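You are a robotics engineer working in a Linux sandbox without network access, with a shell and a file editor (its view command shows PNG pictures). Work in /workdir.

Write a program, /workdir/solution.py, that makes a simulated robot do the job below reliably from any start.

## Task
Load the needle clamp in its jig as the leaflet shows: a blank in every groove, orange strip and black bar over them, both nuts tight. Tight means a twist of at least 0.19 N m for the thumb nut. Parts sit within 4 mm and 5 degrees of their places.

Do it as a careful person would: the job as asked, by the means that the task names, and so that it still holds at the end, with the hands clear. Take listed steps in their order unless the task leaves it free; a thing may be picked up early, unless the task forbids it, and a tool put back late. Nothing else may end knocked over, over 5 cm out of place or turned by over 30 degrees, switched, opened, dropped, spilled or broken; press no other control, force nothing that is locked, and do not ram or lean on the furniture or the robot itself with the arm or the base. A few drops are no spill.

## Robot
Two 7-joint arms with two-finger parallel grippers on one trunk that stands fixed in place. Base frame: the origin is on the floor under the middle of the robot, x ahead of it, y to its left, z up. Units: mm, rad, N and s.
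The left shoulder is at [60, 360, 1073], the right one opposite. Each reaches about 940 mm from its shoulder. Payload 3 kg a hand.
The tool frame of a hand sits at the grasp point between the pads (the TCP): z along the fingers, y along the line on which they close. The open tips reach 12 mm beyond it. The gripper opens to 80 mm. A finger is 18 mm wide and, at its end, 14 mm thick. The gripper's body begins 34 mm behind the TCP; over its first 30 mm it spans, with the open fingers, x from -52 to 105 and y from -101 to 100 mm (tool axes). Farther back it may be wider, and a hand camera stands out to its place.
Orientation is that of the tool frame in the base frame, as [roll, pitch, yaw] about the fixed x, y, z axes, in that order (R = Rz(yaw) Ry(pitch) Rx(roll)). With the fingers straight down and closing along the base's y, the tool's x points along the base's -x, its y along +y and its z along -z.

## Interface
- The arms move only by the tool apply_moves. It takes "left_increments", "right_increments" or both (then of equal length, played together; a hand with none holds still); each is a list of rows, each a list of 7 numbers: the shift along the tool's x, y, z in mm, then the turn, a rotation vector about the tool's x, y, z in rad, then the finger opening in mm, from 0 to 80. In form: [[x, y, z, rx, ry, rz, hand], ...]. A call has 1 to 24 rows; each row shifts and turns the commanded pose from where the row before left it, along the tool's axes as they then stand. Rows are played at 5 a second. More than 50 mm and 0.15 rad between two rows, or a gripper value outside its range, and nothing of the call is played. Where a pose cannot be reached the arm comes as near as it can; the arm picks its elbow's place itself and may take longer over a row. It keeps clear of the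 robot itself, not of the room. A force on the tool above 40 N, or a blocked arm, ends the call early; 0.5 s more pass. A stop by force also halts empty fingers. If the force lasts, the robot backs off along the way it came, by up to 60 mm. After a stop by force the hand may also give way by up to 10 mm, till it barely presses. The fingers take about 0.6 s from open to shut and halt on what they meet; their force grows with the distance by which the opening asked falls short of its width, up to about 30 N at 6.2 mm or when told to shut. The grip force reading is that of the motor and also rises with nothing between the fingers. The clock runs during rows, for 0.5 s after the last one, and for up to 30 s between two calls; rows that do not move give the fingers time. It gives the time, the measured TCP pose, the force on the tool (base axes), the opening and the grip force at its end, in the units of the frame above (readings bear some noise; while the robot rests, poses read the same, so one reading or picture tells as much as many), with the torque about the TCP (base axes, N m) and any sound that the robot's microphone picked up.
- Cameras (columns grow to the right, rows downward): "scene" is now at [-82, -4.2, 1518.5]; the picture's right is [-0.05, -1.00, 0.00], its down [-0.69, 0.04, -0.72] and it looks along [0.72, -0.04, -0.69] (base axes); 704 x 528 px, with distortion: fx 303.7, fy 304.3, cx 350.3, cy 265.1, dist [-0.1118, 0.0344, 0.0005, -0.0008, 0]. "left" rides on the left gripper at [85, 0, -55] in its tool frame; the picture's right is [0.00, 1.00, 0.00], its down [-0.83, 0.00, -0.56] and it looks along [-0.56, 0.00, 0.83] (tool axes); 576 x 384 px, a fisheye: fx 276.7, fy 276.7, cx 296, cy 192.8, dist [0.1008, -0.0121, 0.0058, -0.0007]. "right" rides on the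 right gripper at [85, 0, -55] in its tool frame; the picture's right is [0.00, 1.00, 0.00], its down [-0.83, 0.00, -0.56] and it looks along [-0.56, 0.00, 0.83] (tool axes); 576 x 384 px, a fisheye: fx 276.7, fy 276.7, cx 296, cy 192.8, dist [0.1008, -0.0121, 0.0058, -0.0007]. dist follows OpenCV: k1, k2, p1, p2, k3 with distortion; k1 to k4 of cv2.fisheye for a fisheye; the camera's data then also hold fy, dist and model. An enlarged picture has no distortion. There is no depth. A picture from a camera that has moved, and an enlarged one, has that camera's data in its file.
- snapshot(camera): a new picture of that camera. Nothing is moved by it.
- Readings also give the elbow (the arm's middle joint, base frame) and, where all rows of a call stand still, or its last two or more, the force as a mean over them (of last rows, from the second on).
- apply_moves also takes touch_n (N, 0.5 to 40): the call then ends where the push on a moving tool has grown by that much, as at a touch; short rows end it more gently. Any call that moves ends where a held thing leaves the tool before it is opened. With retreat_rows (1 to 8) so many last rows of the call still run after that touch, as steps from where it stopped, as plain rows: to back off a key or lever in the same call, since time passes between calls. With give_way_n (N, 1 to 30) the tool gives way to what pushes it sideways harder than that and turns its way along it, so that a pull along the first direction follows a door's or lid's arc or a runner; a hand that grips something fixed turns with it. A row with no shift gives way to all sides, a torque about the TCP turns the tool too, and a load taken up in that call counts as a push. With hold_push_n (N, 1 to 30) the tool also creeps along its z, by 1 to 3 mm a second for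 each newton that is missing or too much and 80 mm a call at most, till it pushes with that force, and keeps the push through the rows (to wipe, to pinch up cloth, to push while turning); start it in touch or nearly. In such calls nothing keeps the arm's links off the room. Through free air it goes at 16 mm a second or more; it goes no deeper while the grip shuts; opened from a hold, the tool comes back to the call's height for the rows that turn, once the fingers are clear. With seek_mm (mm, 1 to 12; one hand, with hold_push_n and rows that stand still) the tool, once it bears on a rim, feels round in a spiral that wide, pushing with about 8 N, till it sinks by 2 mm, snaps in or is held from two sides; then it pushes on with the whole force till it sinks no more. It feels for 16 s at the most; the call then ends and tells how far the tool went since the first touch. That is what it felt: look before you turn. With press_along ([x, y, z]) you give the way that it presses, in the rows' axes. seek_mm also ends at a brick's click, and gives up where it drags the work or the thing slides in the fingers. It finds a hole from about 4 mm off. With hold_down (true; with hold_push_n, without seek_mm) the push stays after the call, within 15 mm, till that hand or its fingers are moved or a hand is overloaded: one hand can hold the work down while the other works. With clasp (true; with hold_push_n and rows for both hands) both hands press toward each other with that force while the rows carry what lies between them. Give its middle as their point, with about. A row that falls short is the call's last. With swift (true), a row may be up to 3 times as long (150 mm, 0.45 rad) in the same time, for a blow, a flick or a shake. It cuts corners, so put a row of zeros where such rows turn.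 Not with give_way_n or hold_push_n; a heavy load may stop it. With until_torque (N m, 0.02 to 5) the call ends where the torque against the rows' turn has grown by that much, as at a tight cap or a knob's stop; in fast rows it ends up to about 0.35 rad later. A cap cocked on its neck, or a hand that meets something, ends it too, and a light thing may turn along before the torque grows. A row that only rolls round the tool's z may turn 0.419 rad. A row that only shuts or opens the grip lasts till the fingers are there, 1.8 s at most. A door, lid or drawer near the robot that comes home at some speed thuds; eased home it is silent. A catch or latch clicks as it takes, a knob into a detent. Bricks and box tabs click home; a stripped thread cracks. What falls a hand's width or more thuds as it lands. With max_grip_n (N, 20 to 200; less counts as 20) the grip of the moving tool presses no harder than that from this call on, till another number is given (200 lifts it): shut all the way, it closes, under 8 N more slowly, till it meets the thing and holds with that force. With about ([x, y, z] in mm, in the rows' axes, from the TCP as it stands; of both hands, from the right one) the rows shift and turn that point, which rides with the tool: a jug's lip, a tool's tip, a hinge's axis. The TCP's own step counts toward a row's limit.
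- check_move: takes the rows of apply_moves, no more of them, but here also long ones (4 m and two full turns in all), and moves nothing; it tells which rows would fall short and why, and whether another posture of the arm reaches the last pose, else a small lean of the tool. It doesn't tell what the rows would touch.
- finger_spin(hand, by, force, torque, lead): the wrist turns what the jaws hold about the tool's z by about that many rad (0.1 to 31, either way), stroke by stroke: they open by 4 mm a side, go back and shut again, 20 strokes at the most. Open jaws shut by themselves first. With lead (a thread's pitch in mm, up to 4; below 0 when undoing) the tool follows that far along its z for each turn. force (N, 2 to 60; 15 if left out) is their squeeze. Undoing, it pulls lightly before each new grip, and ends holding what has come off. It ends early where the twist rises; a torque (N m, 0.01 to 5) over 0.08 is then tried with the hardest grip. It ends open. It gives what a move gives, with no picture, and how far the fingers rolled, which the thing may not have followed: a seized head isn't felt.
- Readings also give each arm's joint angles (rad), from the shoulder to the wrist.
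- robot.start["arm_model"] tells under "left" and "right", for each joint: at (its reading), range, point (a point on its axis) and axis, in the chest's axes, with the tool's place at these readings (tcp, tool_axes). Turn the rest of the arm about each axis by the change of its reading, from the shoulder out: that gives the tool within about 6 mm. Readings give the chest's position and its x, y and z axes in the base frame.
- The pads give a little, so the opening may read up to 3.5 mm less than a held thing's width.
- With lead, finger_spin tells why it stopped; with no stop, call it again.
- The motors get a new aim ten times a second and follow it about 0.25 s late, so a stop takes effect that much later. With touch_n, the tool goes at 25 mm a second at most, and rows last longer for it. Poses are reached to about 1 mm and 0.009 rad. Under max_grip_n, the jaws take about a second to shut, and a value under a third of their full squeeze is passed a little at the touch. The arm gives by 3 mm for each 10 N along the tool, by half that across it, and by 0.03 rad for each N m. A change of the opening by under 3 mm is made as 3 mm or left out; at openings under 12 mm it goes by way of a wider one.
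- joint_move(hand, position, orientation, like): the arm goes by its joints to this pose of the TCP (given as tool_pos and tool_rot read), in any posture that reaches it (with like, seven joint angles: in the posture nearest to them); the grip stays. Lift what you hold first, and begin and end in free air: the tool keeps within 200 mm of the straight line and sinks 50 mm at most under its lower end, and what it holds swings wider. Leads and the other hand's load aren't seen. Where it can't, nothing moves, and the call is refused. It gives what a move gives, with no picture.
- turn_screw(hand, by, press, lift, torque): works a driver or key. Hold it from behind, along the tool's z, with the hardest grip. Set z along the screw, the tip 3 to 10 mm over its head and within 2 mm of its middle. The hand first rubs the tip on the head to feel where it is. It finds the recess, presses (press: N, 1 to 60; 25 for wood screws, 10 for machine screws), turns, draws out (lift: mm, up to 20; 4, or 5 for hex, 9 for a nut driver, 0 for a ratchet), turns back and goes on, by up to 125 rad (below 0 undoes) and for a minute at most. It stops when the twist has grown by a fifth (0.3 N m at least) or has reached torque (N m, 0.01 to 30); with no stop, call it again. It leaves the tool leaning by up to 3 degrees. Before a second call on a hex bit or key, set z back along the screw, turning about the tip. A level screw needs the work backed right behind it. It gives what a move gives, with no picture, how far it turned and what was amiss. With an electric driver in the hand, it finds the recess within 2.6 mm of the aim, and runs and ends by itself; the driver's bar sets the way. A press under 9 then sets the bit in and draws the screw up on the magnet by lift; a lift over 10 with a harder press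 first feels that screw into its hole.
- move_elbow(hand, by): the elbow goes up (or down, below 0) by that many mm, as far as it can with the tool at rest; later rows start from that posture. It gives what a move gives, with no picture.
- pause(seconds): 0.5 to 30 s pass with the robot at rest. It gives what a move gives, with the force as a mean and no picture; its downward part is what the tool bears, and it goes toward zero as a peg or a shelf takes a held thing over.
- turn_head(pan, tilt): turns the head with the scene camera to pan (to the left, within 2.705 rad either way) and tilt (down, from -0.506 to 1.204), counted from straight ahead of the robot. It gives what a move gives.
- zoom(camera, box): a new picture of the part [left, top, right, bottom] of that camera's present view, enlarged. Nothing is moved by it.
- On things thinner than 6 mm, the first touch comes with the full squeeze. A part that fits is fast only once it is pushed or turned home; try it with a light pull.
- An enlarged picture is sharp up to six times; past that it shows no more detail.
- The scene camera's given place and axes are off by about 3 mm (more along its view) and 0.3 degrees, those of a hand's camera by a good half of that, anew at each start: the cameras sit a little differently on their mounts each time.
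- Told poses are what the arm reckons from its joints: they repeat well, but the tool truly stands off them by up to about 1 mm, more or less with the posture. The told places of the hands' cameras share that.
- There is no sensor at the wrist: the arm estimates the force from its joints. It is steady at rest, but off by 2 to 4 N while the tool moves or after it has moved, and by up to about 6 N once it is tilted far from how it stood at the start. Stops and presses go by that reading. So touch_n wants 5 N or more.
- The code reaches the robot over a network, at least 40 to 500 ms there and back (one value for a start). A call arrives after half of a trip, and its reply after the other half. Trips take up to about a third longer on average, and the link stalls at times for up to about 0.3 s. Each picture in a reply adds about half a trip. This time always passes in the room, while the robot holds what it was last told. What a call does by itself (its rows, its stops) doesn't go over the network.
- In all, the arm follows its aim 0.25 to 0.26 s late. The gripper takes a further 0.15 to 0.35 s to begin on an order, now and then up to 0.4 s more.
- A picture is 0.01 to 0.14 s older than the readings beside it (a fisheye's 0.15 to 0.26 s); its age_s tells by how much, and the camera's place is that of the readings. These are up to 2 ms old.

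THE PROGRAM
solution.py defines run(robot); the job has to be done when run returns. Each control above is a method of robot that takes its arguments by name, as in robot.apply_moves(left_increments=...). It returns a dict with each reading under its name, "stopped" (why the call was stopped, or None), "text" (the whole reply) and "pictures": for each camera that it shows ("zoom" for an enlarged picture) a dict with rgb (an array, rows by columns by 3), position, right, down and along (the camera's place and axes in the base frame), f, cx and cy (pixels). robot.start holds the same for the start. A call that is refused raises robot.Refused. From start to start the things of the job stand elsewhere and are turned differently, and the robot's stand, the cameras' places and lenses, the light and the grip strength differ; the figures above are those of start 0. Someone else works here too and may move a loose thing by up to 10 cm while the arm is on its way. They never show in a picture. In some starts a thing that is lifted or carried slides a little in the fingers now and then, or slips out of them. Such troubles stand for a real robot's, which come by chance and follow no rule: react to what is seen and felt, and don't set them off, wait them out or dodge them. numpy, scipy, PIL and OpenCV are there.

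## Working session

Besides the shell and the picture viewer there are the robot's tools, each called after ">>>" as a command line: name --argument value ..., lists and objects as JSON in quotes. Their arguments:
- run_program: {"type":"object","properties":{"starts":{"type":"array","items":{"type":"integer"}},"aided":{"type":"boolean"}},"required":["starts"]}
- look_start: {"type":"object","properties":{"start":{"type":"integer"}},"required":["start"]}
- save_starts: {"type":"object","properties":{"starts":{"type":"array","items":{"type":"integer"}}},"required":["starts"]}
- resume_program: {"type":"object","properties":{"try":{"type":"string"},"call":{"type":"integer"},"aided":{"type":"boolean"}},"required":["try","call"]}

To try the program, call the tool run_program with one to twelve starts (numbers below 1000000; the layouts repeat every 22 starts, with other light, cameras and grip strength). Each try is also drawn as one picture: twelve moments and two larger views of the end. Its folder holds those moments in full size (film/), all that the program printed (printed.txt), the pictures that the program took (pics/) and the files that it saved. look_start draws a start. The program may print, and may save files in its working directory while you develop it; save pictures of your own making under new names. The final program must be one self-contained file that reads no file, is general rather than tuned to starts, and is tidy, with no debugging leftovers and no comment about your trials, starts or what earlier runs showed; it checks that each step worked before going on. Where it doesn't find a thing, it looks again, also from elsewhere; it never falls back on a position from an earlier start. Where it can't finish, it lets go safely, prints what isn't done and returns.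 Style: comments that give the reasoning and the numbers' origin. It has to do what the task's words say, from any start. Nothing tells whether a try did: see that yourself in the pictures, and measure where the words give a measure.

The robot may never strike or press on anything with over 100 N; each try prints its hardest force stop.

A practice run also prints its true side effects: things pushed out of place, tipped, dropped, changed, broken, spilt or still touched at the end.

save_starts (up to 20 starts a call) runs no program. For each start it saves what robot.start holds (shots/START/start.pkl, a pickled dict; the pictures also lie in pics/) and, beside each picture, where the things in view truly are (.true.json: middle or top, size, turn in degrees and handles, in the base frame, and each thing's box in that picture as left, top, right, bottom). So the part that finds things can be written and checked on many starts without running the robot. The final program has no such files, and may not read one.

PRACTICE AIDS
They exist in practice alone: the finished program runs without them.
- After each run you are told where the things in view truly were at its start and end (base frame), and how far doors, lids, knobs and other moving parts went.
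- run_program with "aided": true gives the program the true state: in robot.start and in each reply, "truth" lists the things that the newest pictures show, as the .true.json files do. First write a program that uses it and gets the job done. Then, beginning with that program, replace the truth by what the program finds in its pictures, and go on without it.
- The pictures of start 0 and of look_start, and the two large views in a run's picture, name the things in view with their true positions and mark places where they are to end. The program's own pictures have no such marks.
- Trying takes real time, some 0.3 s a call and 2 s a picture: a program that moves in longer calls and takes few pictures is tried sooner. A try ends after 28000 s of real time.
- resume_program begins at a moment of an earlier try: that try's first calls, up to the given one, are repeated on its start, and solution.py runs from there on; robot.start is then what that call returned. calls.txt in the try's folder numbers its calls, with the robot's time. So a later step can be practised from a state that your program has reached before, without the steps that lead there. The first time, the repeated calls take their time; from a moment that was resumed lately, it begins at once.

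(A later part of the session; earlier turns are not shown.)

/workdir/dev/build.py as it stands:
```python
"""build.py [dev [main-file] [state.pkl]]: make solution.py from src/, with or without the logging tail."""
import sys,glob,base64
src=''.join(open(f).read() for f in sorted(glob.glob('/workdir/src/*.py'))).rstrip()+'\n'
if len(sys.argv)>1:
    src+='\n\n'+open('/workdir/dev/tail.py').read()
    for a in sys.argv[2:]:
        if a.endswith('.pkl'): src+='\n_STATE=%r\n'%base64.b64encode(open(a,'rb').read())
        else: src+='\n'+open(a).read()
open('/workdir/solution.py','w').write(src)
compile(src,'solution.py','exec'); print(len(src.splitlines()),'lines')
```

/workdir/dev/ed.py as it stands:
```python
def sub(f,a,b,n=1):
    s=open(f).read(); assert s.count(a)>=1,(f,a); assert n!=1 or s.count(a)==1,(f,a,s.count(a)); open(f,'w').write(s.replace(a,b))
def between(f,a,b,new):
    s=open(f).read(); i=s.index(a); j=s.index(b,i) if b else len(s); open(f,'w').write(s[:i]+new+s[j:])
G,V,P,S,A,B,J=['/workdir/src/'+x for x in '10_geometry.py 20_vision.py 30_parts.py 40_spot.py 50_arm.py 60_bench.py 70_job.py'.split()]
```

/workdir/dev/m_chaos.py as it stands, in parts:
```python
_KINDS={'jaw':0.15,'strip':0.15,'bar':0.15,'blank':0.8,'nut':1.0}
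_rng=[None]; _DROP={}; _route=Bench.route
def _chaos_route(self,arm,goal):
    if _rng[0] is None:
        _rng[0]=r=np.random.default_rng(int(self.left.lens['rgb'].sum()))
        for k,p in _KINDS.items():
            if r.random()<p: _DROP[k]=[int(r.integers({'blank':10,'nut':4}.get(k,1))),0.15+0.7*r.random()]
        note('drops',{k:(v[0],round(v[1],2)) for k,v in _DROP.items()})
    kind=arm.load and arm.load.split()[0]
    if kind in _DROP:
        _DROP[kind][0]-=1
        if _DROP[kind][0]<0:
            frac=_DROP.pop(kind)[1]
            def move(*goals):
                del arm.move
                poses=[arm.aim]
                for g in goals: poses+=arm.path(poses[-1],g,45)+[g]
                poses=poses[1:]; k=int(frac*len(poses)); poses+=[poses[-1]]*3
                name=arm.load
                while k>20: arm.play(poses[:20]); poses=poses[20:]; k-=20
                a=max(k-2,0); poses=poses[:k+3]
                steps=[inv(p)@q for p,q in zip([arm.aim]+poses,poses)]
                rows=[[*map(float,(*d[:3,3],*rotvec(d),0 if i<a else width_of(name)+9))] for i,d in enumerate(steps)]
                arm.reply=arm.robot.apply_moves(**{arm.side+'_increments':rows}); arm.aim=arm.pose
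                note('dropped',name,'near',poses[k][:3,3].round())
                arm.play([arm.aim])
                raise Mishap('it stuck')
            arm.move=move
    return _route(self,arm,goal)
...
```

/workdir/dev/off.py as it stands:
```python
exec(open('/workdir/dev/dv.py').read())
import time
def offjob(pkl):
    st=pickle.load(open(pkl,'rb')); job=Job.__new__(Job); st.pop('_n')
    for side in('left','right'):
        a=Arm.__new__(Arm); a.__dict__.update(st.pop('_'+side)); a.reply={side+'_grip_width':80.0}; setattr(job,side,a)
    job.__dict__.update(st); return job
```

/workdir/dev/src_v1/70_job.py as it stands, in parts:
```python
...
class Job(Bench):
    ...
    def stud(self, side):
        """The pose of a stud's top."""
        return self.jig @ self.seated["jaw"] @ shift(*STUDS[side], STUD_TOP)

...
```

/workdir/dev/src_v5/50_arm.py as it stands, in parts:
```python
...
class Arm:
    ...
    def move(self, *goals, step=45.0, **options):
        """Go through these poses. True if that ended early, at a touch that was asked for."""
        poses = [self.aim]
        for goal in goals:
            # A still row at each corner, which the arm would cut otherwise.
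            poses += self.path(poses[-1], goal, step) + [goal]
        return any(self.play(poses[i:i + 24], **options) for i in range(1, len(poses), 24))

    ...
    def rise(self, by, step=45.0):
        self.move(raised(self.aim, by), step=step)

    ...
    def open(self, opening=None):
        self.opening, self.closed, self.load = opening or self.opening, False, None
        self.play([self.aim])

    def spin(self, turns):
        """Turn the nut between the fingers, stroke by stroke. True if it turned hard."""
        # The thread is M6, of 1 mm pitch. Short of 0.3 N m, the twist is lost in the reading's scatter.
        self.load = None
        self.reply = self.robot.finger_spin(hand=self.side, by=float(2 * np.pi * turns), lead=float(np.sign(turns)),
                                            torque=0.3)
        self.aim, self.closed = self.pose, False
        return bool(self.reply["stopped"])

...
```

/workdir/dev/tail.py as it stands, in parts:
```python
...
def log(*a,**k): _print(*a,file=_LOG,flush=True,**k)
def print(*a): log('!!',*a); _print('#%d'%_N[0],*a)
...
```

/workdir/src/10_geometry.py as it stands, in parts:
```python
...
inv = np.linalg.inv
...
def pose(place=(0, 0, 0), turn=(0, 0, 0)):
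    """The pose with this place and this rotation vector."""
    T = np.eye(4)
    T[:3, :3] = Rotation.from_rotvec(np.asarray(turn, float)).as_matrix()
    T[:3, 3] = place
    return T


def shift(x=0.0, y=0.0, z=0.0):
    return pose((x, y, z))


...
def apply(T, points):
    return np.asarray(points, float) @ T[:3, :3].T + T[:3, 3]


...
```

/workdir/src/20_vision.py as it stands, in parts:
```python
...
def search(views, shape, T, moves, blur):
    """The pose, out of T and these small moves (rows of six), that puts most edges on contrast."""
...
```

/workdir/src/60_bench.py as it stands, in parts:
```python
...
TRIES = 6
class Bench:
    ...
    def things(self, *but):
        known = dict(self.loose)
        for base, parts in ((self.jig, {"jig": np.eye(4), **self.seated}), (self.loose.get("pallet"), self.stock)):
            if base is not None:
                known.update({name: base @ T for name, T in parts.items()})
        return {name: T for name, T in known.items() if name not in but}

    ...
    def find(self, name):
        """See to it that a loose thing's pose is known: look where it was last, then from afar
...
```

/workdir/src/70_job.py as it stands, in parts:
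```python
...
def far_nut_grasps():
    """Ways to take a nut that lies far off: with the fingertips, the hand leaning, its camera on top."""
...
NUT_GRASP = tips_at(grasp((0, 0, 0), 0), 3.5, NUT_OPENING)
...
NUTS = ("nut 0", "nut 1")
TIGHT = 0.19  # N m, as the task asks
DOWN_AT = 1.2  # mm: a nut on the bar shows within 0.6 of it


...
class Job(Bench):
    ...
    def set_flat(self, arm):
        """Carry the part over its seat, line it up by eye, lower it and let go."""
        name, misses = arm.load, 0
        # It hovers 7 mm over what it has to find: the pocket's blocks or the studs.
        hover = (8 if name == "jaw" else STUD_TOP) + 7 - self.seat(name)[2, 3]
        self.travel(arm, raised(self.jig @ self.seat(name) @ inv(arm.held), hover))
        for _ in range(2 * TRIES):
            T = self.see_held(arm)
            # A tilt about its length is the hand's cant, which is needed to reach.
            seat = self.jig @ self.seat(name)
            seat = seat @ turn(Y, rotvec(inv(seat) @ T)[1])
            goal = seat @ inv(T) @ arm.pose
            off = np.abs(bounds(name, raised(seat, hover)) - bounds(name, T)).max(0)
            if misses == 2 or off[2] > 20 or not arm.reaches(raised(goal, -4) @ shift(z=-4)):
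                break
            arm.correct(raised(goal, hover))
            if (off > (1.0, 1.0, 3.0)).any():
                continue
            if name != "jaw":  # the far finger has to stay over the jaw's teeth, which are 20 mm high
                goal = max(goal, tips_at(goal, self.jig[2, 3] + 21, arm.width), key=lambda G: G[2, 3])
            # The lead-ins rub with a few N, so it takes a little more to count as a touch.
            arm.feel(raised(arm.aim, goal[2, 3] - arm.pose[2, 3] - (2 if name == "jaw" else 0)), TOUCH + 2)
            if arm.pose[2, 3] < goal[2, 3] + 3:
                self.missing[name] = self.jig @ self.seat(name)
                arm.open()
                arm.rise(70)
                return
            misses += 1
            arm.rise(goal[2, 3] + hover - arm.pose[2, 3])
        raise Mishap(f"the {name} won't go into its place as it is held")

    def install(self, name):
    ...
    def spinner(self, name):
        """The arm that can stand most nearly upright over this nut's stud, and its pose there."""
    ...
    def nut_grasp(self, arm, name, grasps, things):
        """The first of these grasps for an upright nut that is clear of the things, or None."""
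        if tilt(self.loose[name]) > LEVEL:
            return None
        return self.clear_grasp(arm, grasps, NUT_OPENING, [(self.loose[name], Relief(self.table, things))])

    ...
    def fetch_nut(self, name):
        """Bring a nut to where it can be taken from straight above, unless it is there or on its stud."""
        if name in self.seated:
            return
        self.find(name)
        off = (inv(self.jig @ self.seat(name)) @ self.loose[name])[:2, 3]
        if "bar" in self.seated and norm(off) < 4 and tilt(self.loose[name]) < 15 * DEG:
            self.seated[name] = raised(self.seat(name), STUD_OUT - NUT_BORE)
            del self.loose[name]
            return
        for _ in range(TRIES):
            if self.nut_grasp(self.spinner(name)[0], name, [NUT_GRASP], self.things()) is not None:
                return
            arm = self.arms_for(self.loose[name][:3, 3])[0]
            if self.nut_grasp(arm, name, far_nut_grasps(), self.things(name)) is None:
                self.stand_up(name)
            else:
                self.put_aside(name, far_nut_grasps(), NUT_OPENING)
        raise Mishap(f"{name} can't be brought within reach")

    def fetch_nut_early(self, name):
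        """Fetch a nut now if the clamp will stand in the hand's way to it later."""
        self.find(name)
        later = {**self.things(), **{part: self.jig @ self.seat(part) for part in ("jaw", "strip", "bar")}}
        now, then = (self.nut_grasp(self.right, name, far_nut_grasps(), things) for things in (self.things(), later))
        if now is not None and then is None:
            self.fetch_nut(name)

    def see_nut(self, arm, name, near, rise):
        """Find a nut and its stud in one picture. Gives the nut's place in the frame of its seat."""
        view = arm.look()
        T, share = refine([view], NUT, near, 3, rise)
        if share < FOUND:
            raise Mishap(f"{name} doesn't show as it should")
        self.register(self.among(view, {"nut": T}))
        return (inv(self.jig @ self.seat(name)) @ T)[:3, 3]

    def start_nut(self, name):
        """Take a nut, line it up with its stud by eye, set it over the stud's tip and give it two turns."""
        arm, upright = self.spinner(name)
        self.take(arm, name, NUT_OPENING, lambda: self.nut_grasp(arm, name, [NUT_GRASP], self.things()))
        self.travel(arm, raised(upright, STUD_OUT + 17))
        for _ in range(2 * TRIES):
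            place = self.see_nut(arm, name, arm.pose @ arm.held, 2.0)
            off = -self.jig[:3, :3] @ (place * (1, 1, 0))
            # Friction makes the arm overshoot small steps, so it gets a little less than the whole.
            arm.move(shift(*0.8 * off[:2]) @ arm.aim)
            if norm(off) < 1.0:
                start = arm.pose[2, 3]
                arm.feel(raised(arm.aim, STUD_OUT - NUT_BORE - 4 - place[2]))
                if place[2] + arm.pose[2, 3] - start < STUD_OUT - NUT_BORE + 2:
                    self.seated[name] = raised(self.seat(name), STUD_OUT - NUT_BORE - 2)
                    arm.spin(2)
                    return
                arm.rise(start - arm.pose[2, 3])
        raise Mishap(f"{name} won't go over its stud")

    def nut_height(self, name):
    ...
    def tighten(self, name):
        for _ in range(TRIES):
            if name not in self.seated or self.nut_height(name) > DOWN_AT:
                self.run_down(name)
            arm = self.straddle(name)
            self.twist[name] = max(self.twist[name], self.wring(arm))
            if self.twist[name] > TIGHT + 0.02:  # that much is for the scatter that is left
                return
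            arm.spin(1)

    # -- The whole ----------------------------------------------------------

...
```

View /workdir/pics/m.png

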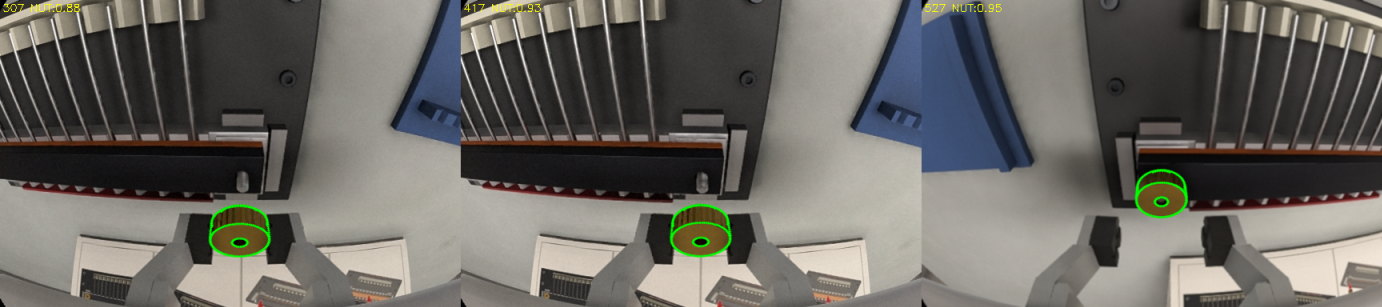

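```bash
cd /workdir && python - <<'EOF'
import glob,re,numpy as np
np.set_printoptions(precision=2,suppress=True,linewidth=150)
R=[];S={'l':[],'r':[]}
for f in sorted(glob.glob('runs/02[4-9]*/log.txt')+glob.glob('runs/03*/log.txt')):
    L=[l for l in open(f).read().split('\n') if l.startswith('#') or 'see_nut' in l]
    P=lambda l:np.array(re.search(r'-> \[([^\]]*)\]',l)[1].split(),float)
    for i,l in enumerate(L[:-3]):
        if 'see_nut' in l:
            p=np.array(l.split('[')[1].strip(' ]').split(),float); h=L[i-1].split()[3]
            if p[2]>20 and 'touch_n' in L[i+2]:
                end=p+P(L[i+2])-P(L[i-1]); mid=p+P(L[i+1])-P(L[i-1])
                R.append((h=='l','finger' in L[i+3],*mid[:2],end[2],int(f[5:8])*1000+int(f[14:-8])))
            elif p[2]<8: S[h].append(p)
R=np.array(R)
for h in 'lr': s=np.array(S[h]); print(h,'on stud',len(s),s.mean(0),s.std(0))
for left in (0,1):
    r=R[R[:,0]==left]; print('left' if left else 'right',len(r),'ok',r[:,1].sum())
    for lo in np.arange(-1.2,1.3,0.4):
        m=r[(r[:,2]>=lo)&(r[:,2]<lo+0.4)]; m=m[m[:,5]!=31092]
        if len(m): print('  x %.1f: %d/%d'%(lo+0.2,m[:,1].sum(),len(m)),end='')
    print(); print('  fails',[tuple(x) for x in r[(r[:,1]==0)&(r[:,5]!=31092)][:,2:].round(1).tolist()])
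    print('  depth ok',np.percentile(r[r[:,1]==1][:,4],[0,50,100]))
print(R[R[:,5]==31092][:,1:5].round(1).tolist()[-8:])
EOF
```

```text
l on stud 87 [-1.1   0.31  1.78] [0.54 0.34 1.61]
r on stud 103 [-1.05 -0.36  1.9 ] [0.5  0.28 1.46]
right 24 ok 23.0
  x -1.0: 1/1  x -0.6: 2/2  x -0.2: 6/6  x 0.2: 12/13  x 0.6: 1/1
  fails [(0.1, 0.2, 9.5, 27067.0)]
  depth ok [5.51 6.03 6.74]
left 52 ok 21.0
  x -0.6: 2/2  x -0.2: 7/8  x 0.2: 9/12  x 0.6: 2/2
  fails [(0.2, 0.1, 9.0, 27072.0), (-0.0, -0.1, 8.9, 27072.0), (0.2, -0.4, 9.7, 27072.0), (0.2, 0.1, 8.3, 27072.0)]
  depth ok [4.96 5.68 6.94]
[[0.0, 0.5, -0.4, 9.9], [0.0, 0.0, -0.3, 10.9], [0.0, 0.3, -0.2, 10.4], [0.0, 0.7, -0.2, 11.2], [0.0, 0.6, -0.2, 10.1], [0.0, 0.8, 0.1, 11.1], [0.0, -0.5, -0.1, 10.6], [1.0, -0.3, 0.3, 6.6]]
```

```bash
cd /workdir && python - <<'EOF'
exec(open('dev/ed.py').read())
sub(J,'''DOWN_AT = 1.2  # mm: a nut on the bar shows within 0.6 of it
''','''DOWN_AT = 2.2  # mm: seen aslant, a nut on the bar seems up to 1.8 high; one that hasn't caught the thread, 6
# Where to aim a nut, in mm off its stud. Seen aslant, a nut that is right over it seems a little short of it,
# by an amount that varies. The bore takes the stud's tip from 1.2 mm off, so the aims lie that far apart.
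NUT_AIMS = ((-0.7, 0), (-1.9, 0), (0.5, 0), (-0.7, 1.2), (-0.7, -1.2))
''')
sub(J,'''        for _ in range(2 * TRIES):
            place = self.see_nut(arm, name, arm.pose @ arm.held, 2.0)
            off = -self.jig[:3, :3] @ (place * (1, 1, 0))
            # Friction makes the arm overshoot small steps, so it gets a little less than the whole.
            arm.move(shift(*0.8 * off[:2]) @ arm.aim)
''','''        misses = 0
        for _ in range(3 * TRIES):
            place = self.see_nut(arm, name, arm.pose @ arm.held, 2.0)
            off = self.jig[:2, :2] @ (NUT_AIMS[misses % len(NUT_AIMS)] - place[:2])
            # Friction makes the arm overshoot small steps, so it gets a little less than the whole.
            arm.move(shift(*0.8 * off) @ arm.aim)
''')
sub(J,'''                    return
                arm.rise(start - arm.pose[2, 3])
''','''                    return
                misses += 1
                arm.rise(start - arm.pose[2, 3])
''')
between(J,'    def fetch_nut_early(self','    def see_nut(self','''    def on_jig(self, name):
        """Whether a nut lies on the jig's plate, or leans on it."""
        return (np.abs(apply(inv(self.jig), self.loose[name][:3, 3])[:2] - (-37, 0)) < (95, 163)).all()

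    def fetch_nut_early(self, name):
        """Fetch a nut before the clamp stands in the hand's way to it. One that other parts hem in has to wait."""
        self.find(name)
        if self.on_jig(name) or self.nut_grasp(self.right, name, far_nut_grasps(), self.things()) is not None:
            self.fetch_nut(name)

''')
sub(J,'''            if self.nut_grasp(self.spinner(name)[0], name, [NUT_GRASP], self.things()) is not None:
                return
''','''            in_the_way = self.on_jig(name) and "bar" not in self.seated
            if not in_the_way and self.nut_grasp(self.spinner(name)[0], name, [NUT_GRASP], self.things()) is not None:
                return
''')
EOF
sed -n '/def fetch_nut(self/,/def on_jig/p' src/70_job.py; cat > dev/t10.py <<'EOF'
exec(open('/workdir/dev/off.py').read())
for d in sorted(glob.glob('/workdir/runs/031_*')):
    job=offjob(sorted(glob.glob(d+'/state_0*'))[0]); r=[]
    for name in NUTS:
        T=job.loose[name]
        r+=[T[:2,3].round(),job.nut_grasp(job.right,name,far_nut_grasps(),job.things()) is not None,job.nut_grasp(job.spinner(name)[0],name,[NUT_GRASP],job.things()) is not None]
    print(d[-2:],*r)
EOF
python dev/t10.py
```

```text
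    def fetch_nut(self, name):
        """Bring a nut to where it can be taken from straight above, unless it is there or on its stud."""
        if name in self.seated:
            return
        self.find(name)
        off = (inv(self.jig @ self.seat(name)) @ self.loose[name])[:2, 3]
        if "bar" in self.seated and norm(off) < 4 and tilt(self.loose[name]) < 15 * DEG:
            self.seated[name] = raised(self.seat(name), STUD_OUT - NUT_BORE)
            del self.loose[name]
            return
        for _ in range(TRIES):
            in_the_way = self.on_jig(name) and "bar" not in self.seated
            if not in_the_way and self.nut_grasp(self.spinner(name)[0], name, [NUT_GRASP], self.things()) is not None:
                return
            arm = self.arms_for(self.loose[name][:3, 3])[0]
            if self.nut_grasp(arm, name, far_nut_grasps(), self.things(name)) is None:
                self.stand_up(name)
            else:
                self.put_aside(name, far_nut_grasps(), NUT_OPENING)
        raise Mishap(f"{name} can't be brought within reach")

    def on_jig(self, name):
88 [ 876. -289.] True False [ 897. -339.] True False
89 [ 855. -272.] True False [ 912. -267.] True False
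90 [ 908. -159.] True False [ 905. -346.] True False
91 [ 898. -273.] True False [ 850. -297.] True False
92 [ 885. -310.] True False [ 936. -276.] True False
93 [ 905. -281.] True False [ 927. -374.] True False
94 [ 941. -271.] True False [ 915. -333.] True False
95 [ 916. -330.] True False [ 923. -210.] True False
96 [ 864. -263.] True False [ 879. -357.] True False
97 [ 888. -274.] True False [ 948. -335.] True False
98 [ 873. -275.] True False [ 884. -347.] True False
99 [ 882. -320.] True False [ 908. -189.] True False
```

```bash
cd /workdir && python dev/build.py dev
```

```text
2002 lines
```

>>> run_program --starts '[90,92,94,97]'

```text
start 90: the program ran to its end; ended at 1154 s after 430 calls; force stops 0; side effects: none; picture: runs/032_start90/film.png
truly, at the start (base frame, mm): grooved clamp jaw middle [613.0, -396.0, 761.0], turned -79.0 degrees; needle blank middle [799.0, 318.0, 762.0], turned -88.0 degrees; needle blank middle [800.0, 300.0, 762.0], turned -88.0 degrees; needle blank middle [802.0, 282.0, 762.0], turned -88.0 degrees; needle blank middle [801.0, 264.0, 762.0], turned -88.0 degrees; needle blank middle [802.0, 246.0, 762.0], turned -88.0 degrees; needle blank middle [804.0, 228.0, 762.0], turned -88.0 degrees; needle blank middle [803.0, 210.0, 762.0], turned -88.0 degrees; needle blank middle [805.0, 192.0, 762.0], turned -88.0 degrees; needle blank middle [806.0, 174.0, 762.0], turned -88.0 degrees; needle blank middle [805.0, 156.0, 762.0], turned -88.0 degrees; pressure strip middle [734.0, -316.0, 763.0], turned -94.0 degrees; clamp bar middle [794.0, -320.0, 765.0], turned -94.0 degrees; thumb nut middle [904.0, -159.0, 746.0], turned -104.0 degrees; thumb nut middle [902.0, -345.0, 746.0], turned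 -92.0 degrees; strip rest middle [764.0, -318.0, 750.0], turned -94.0 degrees
truly, at the end (base frame, mm): grooved clamp jaw middle [816.0, -50.0, 771.0], turned -90.0 degrees; needle blank middle [777.0, -131.0, 764.0], turned -90.0 degrees; needle blank middle [777.0, -113.0, 764.0], turned -90.0 degrees; needle blank middle [777.0, -95.0, 764.0], turned -90.0 degrees; needle blank middle [777.0, -77.0, 764.0], turned -90.0 degrees; needle blank middle [776.0, -59.0, 764.0], turned -90.0 degrees; needle blank middle [777.0, -41.0, 764.0], turned -90.0 degrees; needle blank middle [777.0, -23.0, 764.0], turned -90.0 degrees; needle blank middle [778.0, -5.0, 764.0], turned -90.0 degrees; needle blank middle [778.0, 13.0, 764.0], turned -90.0 degrees; needle blank middle [778.0, 31.0, 764.0], turned -90.0 degrees; pressure strip middle [808.0, -50.0, 768.0], turned -90.0 degrees; clamp bar middle [808.0, -49.0, 776.0], turned -90.0 degrees; thumb nut middle [807.0, 60.0, 787.0], turned -135.0 degrees; thumb nut middle [807.0, -160.0, 787.0], turned -122.0 degrees; strip rest middle [764.0, -318.0, 750.0], turned -94.0 degrees
#240 Mishap: the bar is not where it was.
#430 The clamp is loaded. The nuts took 0.47 and 0.47 N m.

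start 92: the program ran to its end; ended at 1272 s after 465 calls; force stops 0; side effects: none; picture: runs/032_start92/film.png
truly, at the start (base frame, mm): grooved clamp jaw middle [632.0, -376.0, 761.0], turned -102.0 degrees; needle blank middle [753.0, 361.0, 762.0], turned -98.0 degrees; needle blank middle [751.0, 343.0, 762.0], turned -98.0 degrees; needle blank middle [750.0, 325.0, 762.0], turned -98.0 degrees; needle blank middle [745.0, 307.0, 762.0], turned -98.0 degrees; needle blank middle [743.0, 289.0, 762.0], turned -98.0 degrees; needle blank middle [742.0, 271.0, 762.0], turned -98.0 degrees; needle blank middle [737.0, 254.0, 762.0], turned -98.0 degrees; needle blank middle [736.0, 236.0, 762.0], turned -98.0 degrees; needle blank middle [734.0, 218.0, 762.0], turned -98.0 degrees; needle blank middle [730.0, 200.0, 762.0], turned -98.0 degrees; pressure strip middle [737.0, -356.0, 763.0], turned -86.0 degrees; clamp bar middle [797.0, -352.0, 765.0], turned -86.0 degrees; thumb nut middle [929.0, -276.0, 746.0], turned -104.0 degrees; thumb nut middle [879.0, -311.0, 746.0], turned -79.0 degrees; blank pallet middle [742.0, 280.0, 752.0], turned -98.0 degrees
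truly, at the end (base frame, mm): grooved clamp jaw middle [816.0, -50.0, 771.0], turned -90.0 degrees; needle blank middle [776.0, -131.0, 764.0], turned -90.0 degrees; needle blank middle [777.0, -113.0, 764.0], turned -90.0 degrees; needle blank middle [777.0, -95.0, 764.0], turned -90.0 degrees; needle blank middle [777.0, -77.0, 764.0], turned -90.0 degrees; needle blank middle [776.0, -59.0, 764.0], turned -90.0 degrees; needle blank middle [776.0, -41.0, 764.0], turned -90.0 degrees; needle blank middle [776.0, -23.0, 764.0], turned -90.0 degrees; needle blank middle [778.0, -5.0, 764.0], turned -90.0 degrees; needle blank middle [778.0, 13.0, 764.0], turned 90.0 degrees; needle blank middle [776.0, 32.0, 764.0], turned -90.0 degrees; pressure strip middle [808.0, -49.0, 768.0], turned -90.0 degrees; clamp bar middle [807.0, -50.0, 776.0], turned -90.0 degrees; thumb nut middle [807.0, 60.0, 787.0], turned -73.0 degrees; thumb nut middle [807.0, -160.0, 787.0], turned -105.0 degrees; blank pallet middle [742.0, 279.0, 752.0], turned -98.0 degrees
#55 right stopped in row 5 (right hand): the held thing left the tool; the commanded pose is now the measured one
#55 Mishap: the nut 1 slipped out of the right hand.
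#278 Mishap: the nut 1 is not where it was.
#465 The clamp is loaded. The nuts took 0.38 and 0.32 N m.

start 94: the program ran to its end; ended at 1056 s after 411 calls; force stops 0; side effects: none; picture: runs/032_start94/film.png
truly, at the start (base frame, mm): grooved clamp jaw middle [654.0, -393.0, 761.0], turned -86.0 degrees; needle blank middle [800.0, 351.0, 762.0], turned -107.0 degrees; needle blank middle [796.0, 334.0, 762.0], turned -107.0 degrees; needle blank middle [792.0, 316.0, 762.0], turned -107.0 degrees; needle blank middle [785.0, 299.0, 762.0], turned -107.0 degrees; needle blank middle [781.0, 282.0, 762.0], turned -107.0 degrees; needle blank middle [776.0, 264.0, 762.0], turned -107.0 degrees; needle blank middle [769.0, 248.0, 762.0], turned -107.0 degrees; needle blank middle [765.0, 230.0, 762.0], turned -107.0 degrees; needle blank middle [761.0, 213.0, 762.0], turned -107.0 degrees; needle blank middle [754.0, 196.0, 762.0], turned -107.0 degrees; pressure strip middle [756.0, -337.0, 763.0], turned -91.0 degrees; clamp bar middle [815.0, -338.0, 765.0], turned -91.0 degrees; thumb nut middle [936.0, -271.0, 746.0], turned -96.0 degrees; thumb nut middle [910.0, -333.0, 746.0], turned -93.0 degrees; blank pallet middle [778.0, 273.0, 752.0], turned -107.0 degrees
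truly, at the end (base frame, mm): grooved clamp jaw middle [816.0, -50.0, 771.0], turned -90.0 degrees; needle blank middle [777.0, -131.0, 764.0], turned -90.0 degrees; needle blank middle [776.0, -113.0, 764.0], turned -90.0 degrees; needle blank middle [776.0, -95.0, 764.0], turned -90.0 degrees; needle blank middle [776.0, -77.0, 764.0], turned -90.0 degrees; needle blank middle [777.0, -59.0, 764.0], turned -90.0 degrees; needle blank middle [776.0, -41.0, 764.0], turned -90.0 degrees; needle blank middle [778.0, -23.0, 764.0], turned -90.0 degrees; needle blank middle [777.0, -5.0, 764.0], turned -90.0 degrees; needle blank middle [776.0, 13.0, 764.0], turned -90.0 degrees; needle blank middle [778.0, 31.0, 764.0], turned -90.0 degrees; pressure strip middle [807.0, -50.0, 768.0], turned -90.0 degrees; clamp bar middle [807.0, -50.0, 776.0], turned -90.0 degrees; thumb nut middle [807.0, -160.0, 787.0], turned -126.0 degrees; thumb nut middle [807.0, 60.0, 787.0], turned -122.0 degrees; blank pallet middle [778.0, 273.0, 752.0], turned -107.0 degrees
#411 The clamp is loaded. The nuts took 0.43 and 0.34 N m.

start 97: the program ran to its end; ended at 1760 s after 832 calls; force stops 0; side effects: none; picture: runs/032_start97/film.png
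truly, at the start (base frame, mm): grooved clamp jaw middle [648.0, -401.0, 761.0], turned -91.0 degrees; needle blank middle [702.0, 313.0, 762.0], turned -98.0 degrees; needle blank middle [701.0, 295.0, 762.0], turned -98.0 degrees; needle blank middle [699.0, 277.0, 762.0], turned -98.0 degrees; needle blank middle [695.0, 259.0, 762.0], turned -98.0 degrees; needle blank middle [694.0, 241.0, 762.0], turned -98.0 degrees; needle blank middle [692.0, 223.0, 762.0], turned -98.0 degrees; needle blank middle [688.0, 206.0, 762.0], turned -98.0 degrees; needle blank middle [687.0, 188.0, 762.0], turned -98.0 degrees; needle blank middle [685.0, 170.0, 762.0], turned -98.0 degrees; needle blank middle [681.0, 152.0, 762.0], turned -98.0 degrees; pressure strip middle [744.0, -357.0, 763.0], turned -91.0 degrees; clamp bar middle [804.0, -358.0, 765.0], turned -91.0 degrees; thumb nut middle [884.0, -275.0, 746.0], turned -62.0 degrees; thumb nut middle [943.0, -336.0, 746.0], turned -98.0 degrees; blank pallet middle [693.0, 232.0, 752.0], turned -98.0 degrees
truly, at the end (base frame, mm): grooved clamp jaw middle [816.0, -50.0, 771.0], turned -90.0 degrees; needle blank middle [776.0, -131.0, 764.0], turned -90.0 degrees; needle blank middle [778.0, -113.0, 764.0], turned -90.0 degrees; needle blank middle [778.0, -95.0, 764.0], turned -90.0 degrees; needle blank middle [778.0, -77.0, 764.0], turned -90.0 degrees; needle blank middle [777.0, -59.0, 764.0], turned -90.0 degrees; needle blank middle [776.0, -41.0, 764.0], turned -90.0 degrees; needle blank middle [777.0, -23.0, 764.0], turned -90.0 degrees; needle blank middle [778.0, -5.0, 764.0], turned 90.0 degrees; needle blank middle [777.0, 13.0, 764.0], turned -90.0 degrees; needle blank middle [777.0, 31.0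, 764.0], turned -90.0 degrees; pressure strip middle [808.0, -50.0, 768.0], turned -90.0 degrees; clamp bar middle [807.0, -49.0, 776.0], turned -90.0 degrees; thumb nut middle [807.0, -160.0, 787.0], turned -91.0 degrees; thumb nut middle [807.0, 60.0, 787.0], turned -125.0 degrees; blank pallet middle [693.0, 232.0, 752.0], turned -98.0 degrees
#832 The clamp is loaded. The nuts took 0.26 and 0.21 N m.
```

```bash
cd /workdir && grep "wring\|checkpoint tighten\|fingers rolled" runs/032_start97/log.txt | cut -c1-150 | tail -22; for r in runs/03[12]_*; do echo $r $(grep wring $r/log.txt | awk '{printf "%.2f ",$2}') grip $(grep -A1 "twists" $r/log.txt | grep -o "w2[0-9.]* g[0-9]*" | tail -1); done; grep twists runs/032_start97/log.txt | tail -4 | cut -c1-250
```

```text
    TEXT fingers rolled: 15.708 | strokes: 6 torque [-0.1, 0.28, -0.01]
    TEXT fingers rolled: 15.411 | strokes: 7 torque [0.07, 0.12, 0.0]
== checkpoint tighten_nut1 call 302 real 1412 s
   wring 0.186
    TEXT fingers rolled: 6.283 | strokes: 4 torque [0.0, 0.18, 0.09]
   wring 0.18933333333333333
    TEXT fingers rolled: 6.283 | strokes: 5 torque [-0.02, 0.04, -0.06]
   wring 0.1986666666666667
    TEXT fingers rolled: 6.283 | strokes: 5 torque [-0.23, 0.09, 0.06]
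   wring 0.21266666666666667
== checkpoint tighten_nut0 call 509 real 1858 s
   wring 0.1966666666666667
    TEXT fingers rolled: 6.283 | strokes: 3 torque [0.22, 0.17, -0.09]
   wring 0.16933333333333334
    TEXT fingers rolled: 6.074 | strokes: 6 | stopped: the twist at the wrist rose to the torque asked for torque [0.11, 0.29, 0.0]
   wring 0.1866666666666667
    TEXT fingers rolled: 6.283 | strokes: 5 torque [0.06, 0.07, -0.07]
   wring 0.19666666666666668
    TEXT fingers rolled: 6.283 | strokes: 5 torque [0.02, 0.06, -0.07]
   wring 0.19266666666666665
    TEXT fingers rolled: 6.283 | strokes: 3 torque [0.03, 0.12, -0.14]
   wring 0.25733333333333336
runs/031_start88 0.27 0.29 grip w25.1 g24
runs/031_start89 0.22 0.24 grip w25.0 g25
runs/031_start90 grip
runs/031_start91 0.46 0.43 grip w25.0 g41
runs/031_start92 0.34 0.32 grip w25.0 g31
runs/031_start93 0.42 0.31 grip w24.6 g35
runs/031_start94 grip
runs/031_start95 0.40 0.33 grip w25.1 g32
runs/031_start96 0.34 0.38 grip w24.9 g34
runs/031_start97 0.23 0.18 0.20 0.26 grip w24.8 g22
runs/031_start98 0.27 0.30 grip w24.8 g26
runs/031_start99 0.31 0.35 grip w25.0 g25
runs/032_start90 0.47 0.47 grip w24.7 g43
runs/032_start92 0.32 0.38 grip w25.0 g31
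runs/032_start94 0.34 0.43 grip w24.7 g35
runs/032_start97 0.19 0.19 0.20 0.21 0.20 0.17 0.19 0.20 0.19 0.26 grip w24.8 g22
   twists [-0.1  -0.08 -0.1  -0.06 -0.1  -0.1  -0.07 -0.1  -0.13 -0.09 -0.01 -0.12 -0.13 -0.05 -0.18]
   twists [ 0.11  0.15  0.05  0.09  0.09  0.07  0.    0.05 -0.05 -0.01 -0.04 -0.15 -0.21  0.03  0.03  0.05  0.17  0.06  0.01  0.06  0.   -0.11  0.   -0.09 -0.08 -0.08 -0.04 -0.08 -0.06  0.06]
   twists [-0.13 -0.05 -0.1  -0.19 -0.14 -0.17 -0.15 -0.09 -0.09 -0.19 -0.01 -0.02 -0.06 -0.07 -0.12]
   twists [ 0.07  0.09 -0.04  0.06  0.09  0.06  0.08  0.04 -0.16 -0.17 -0.06 -0.09 -0.18 -0.25 -0.13  0.01  0.14  0.2   0.13  0.21  0.08  0.05 -0.02 -0.06 -0.05  0.02 -0.09 -0.19 -0.14 -0.04]
```

```bash
cd /workdir && python - <<'EOF'
exec(open('dev/ed.py').read())
sub(A,'''    def spin(self, turns):
        """Turn the nut between the fingers, stroke by stroke. True if it turned hard."""''','''    def spin(self, turns, force=15.0):
        """Turn the nut between the fingers, stroke by stroke, with this squeeze. True if it turned hard."""''')
sub(A,'''                                            torque=0.3)''','''                                            force=force, torque=0.3)''')
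sub(J,'''            arm.spin(1)

''','''            arm.spin(1, force=60.0)  # it isn't quite down, or the grip is weak and needs all that it has

''')
sub('dev/m_chaos.py',"_KINDS={'jaw':0.15,'strip':0.15,'bar':0.15,'blank':0.8,'nut':1.0}","_KINDS={'jaw':0.2,'strip':0.2,'bar':0.2,'blank':0.0,'nut':1.0}")
sub('dev/m_chaos.py',"'nut':4}","'nut':2}")
EOF
python dev/build.py dev dev/m_chaos.py
```

```text
2039 lines
```

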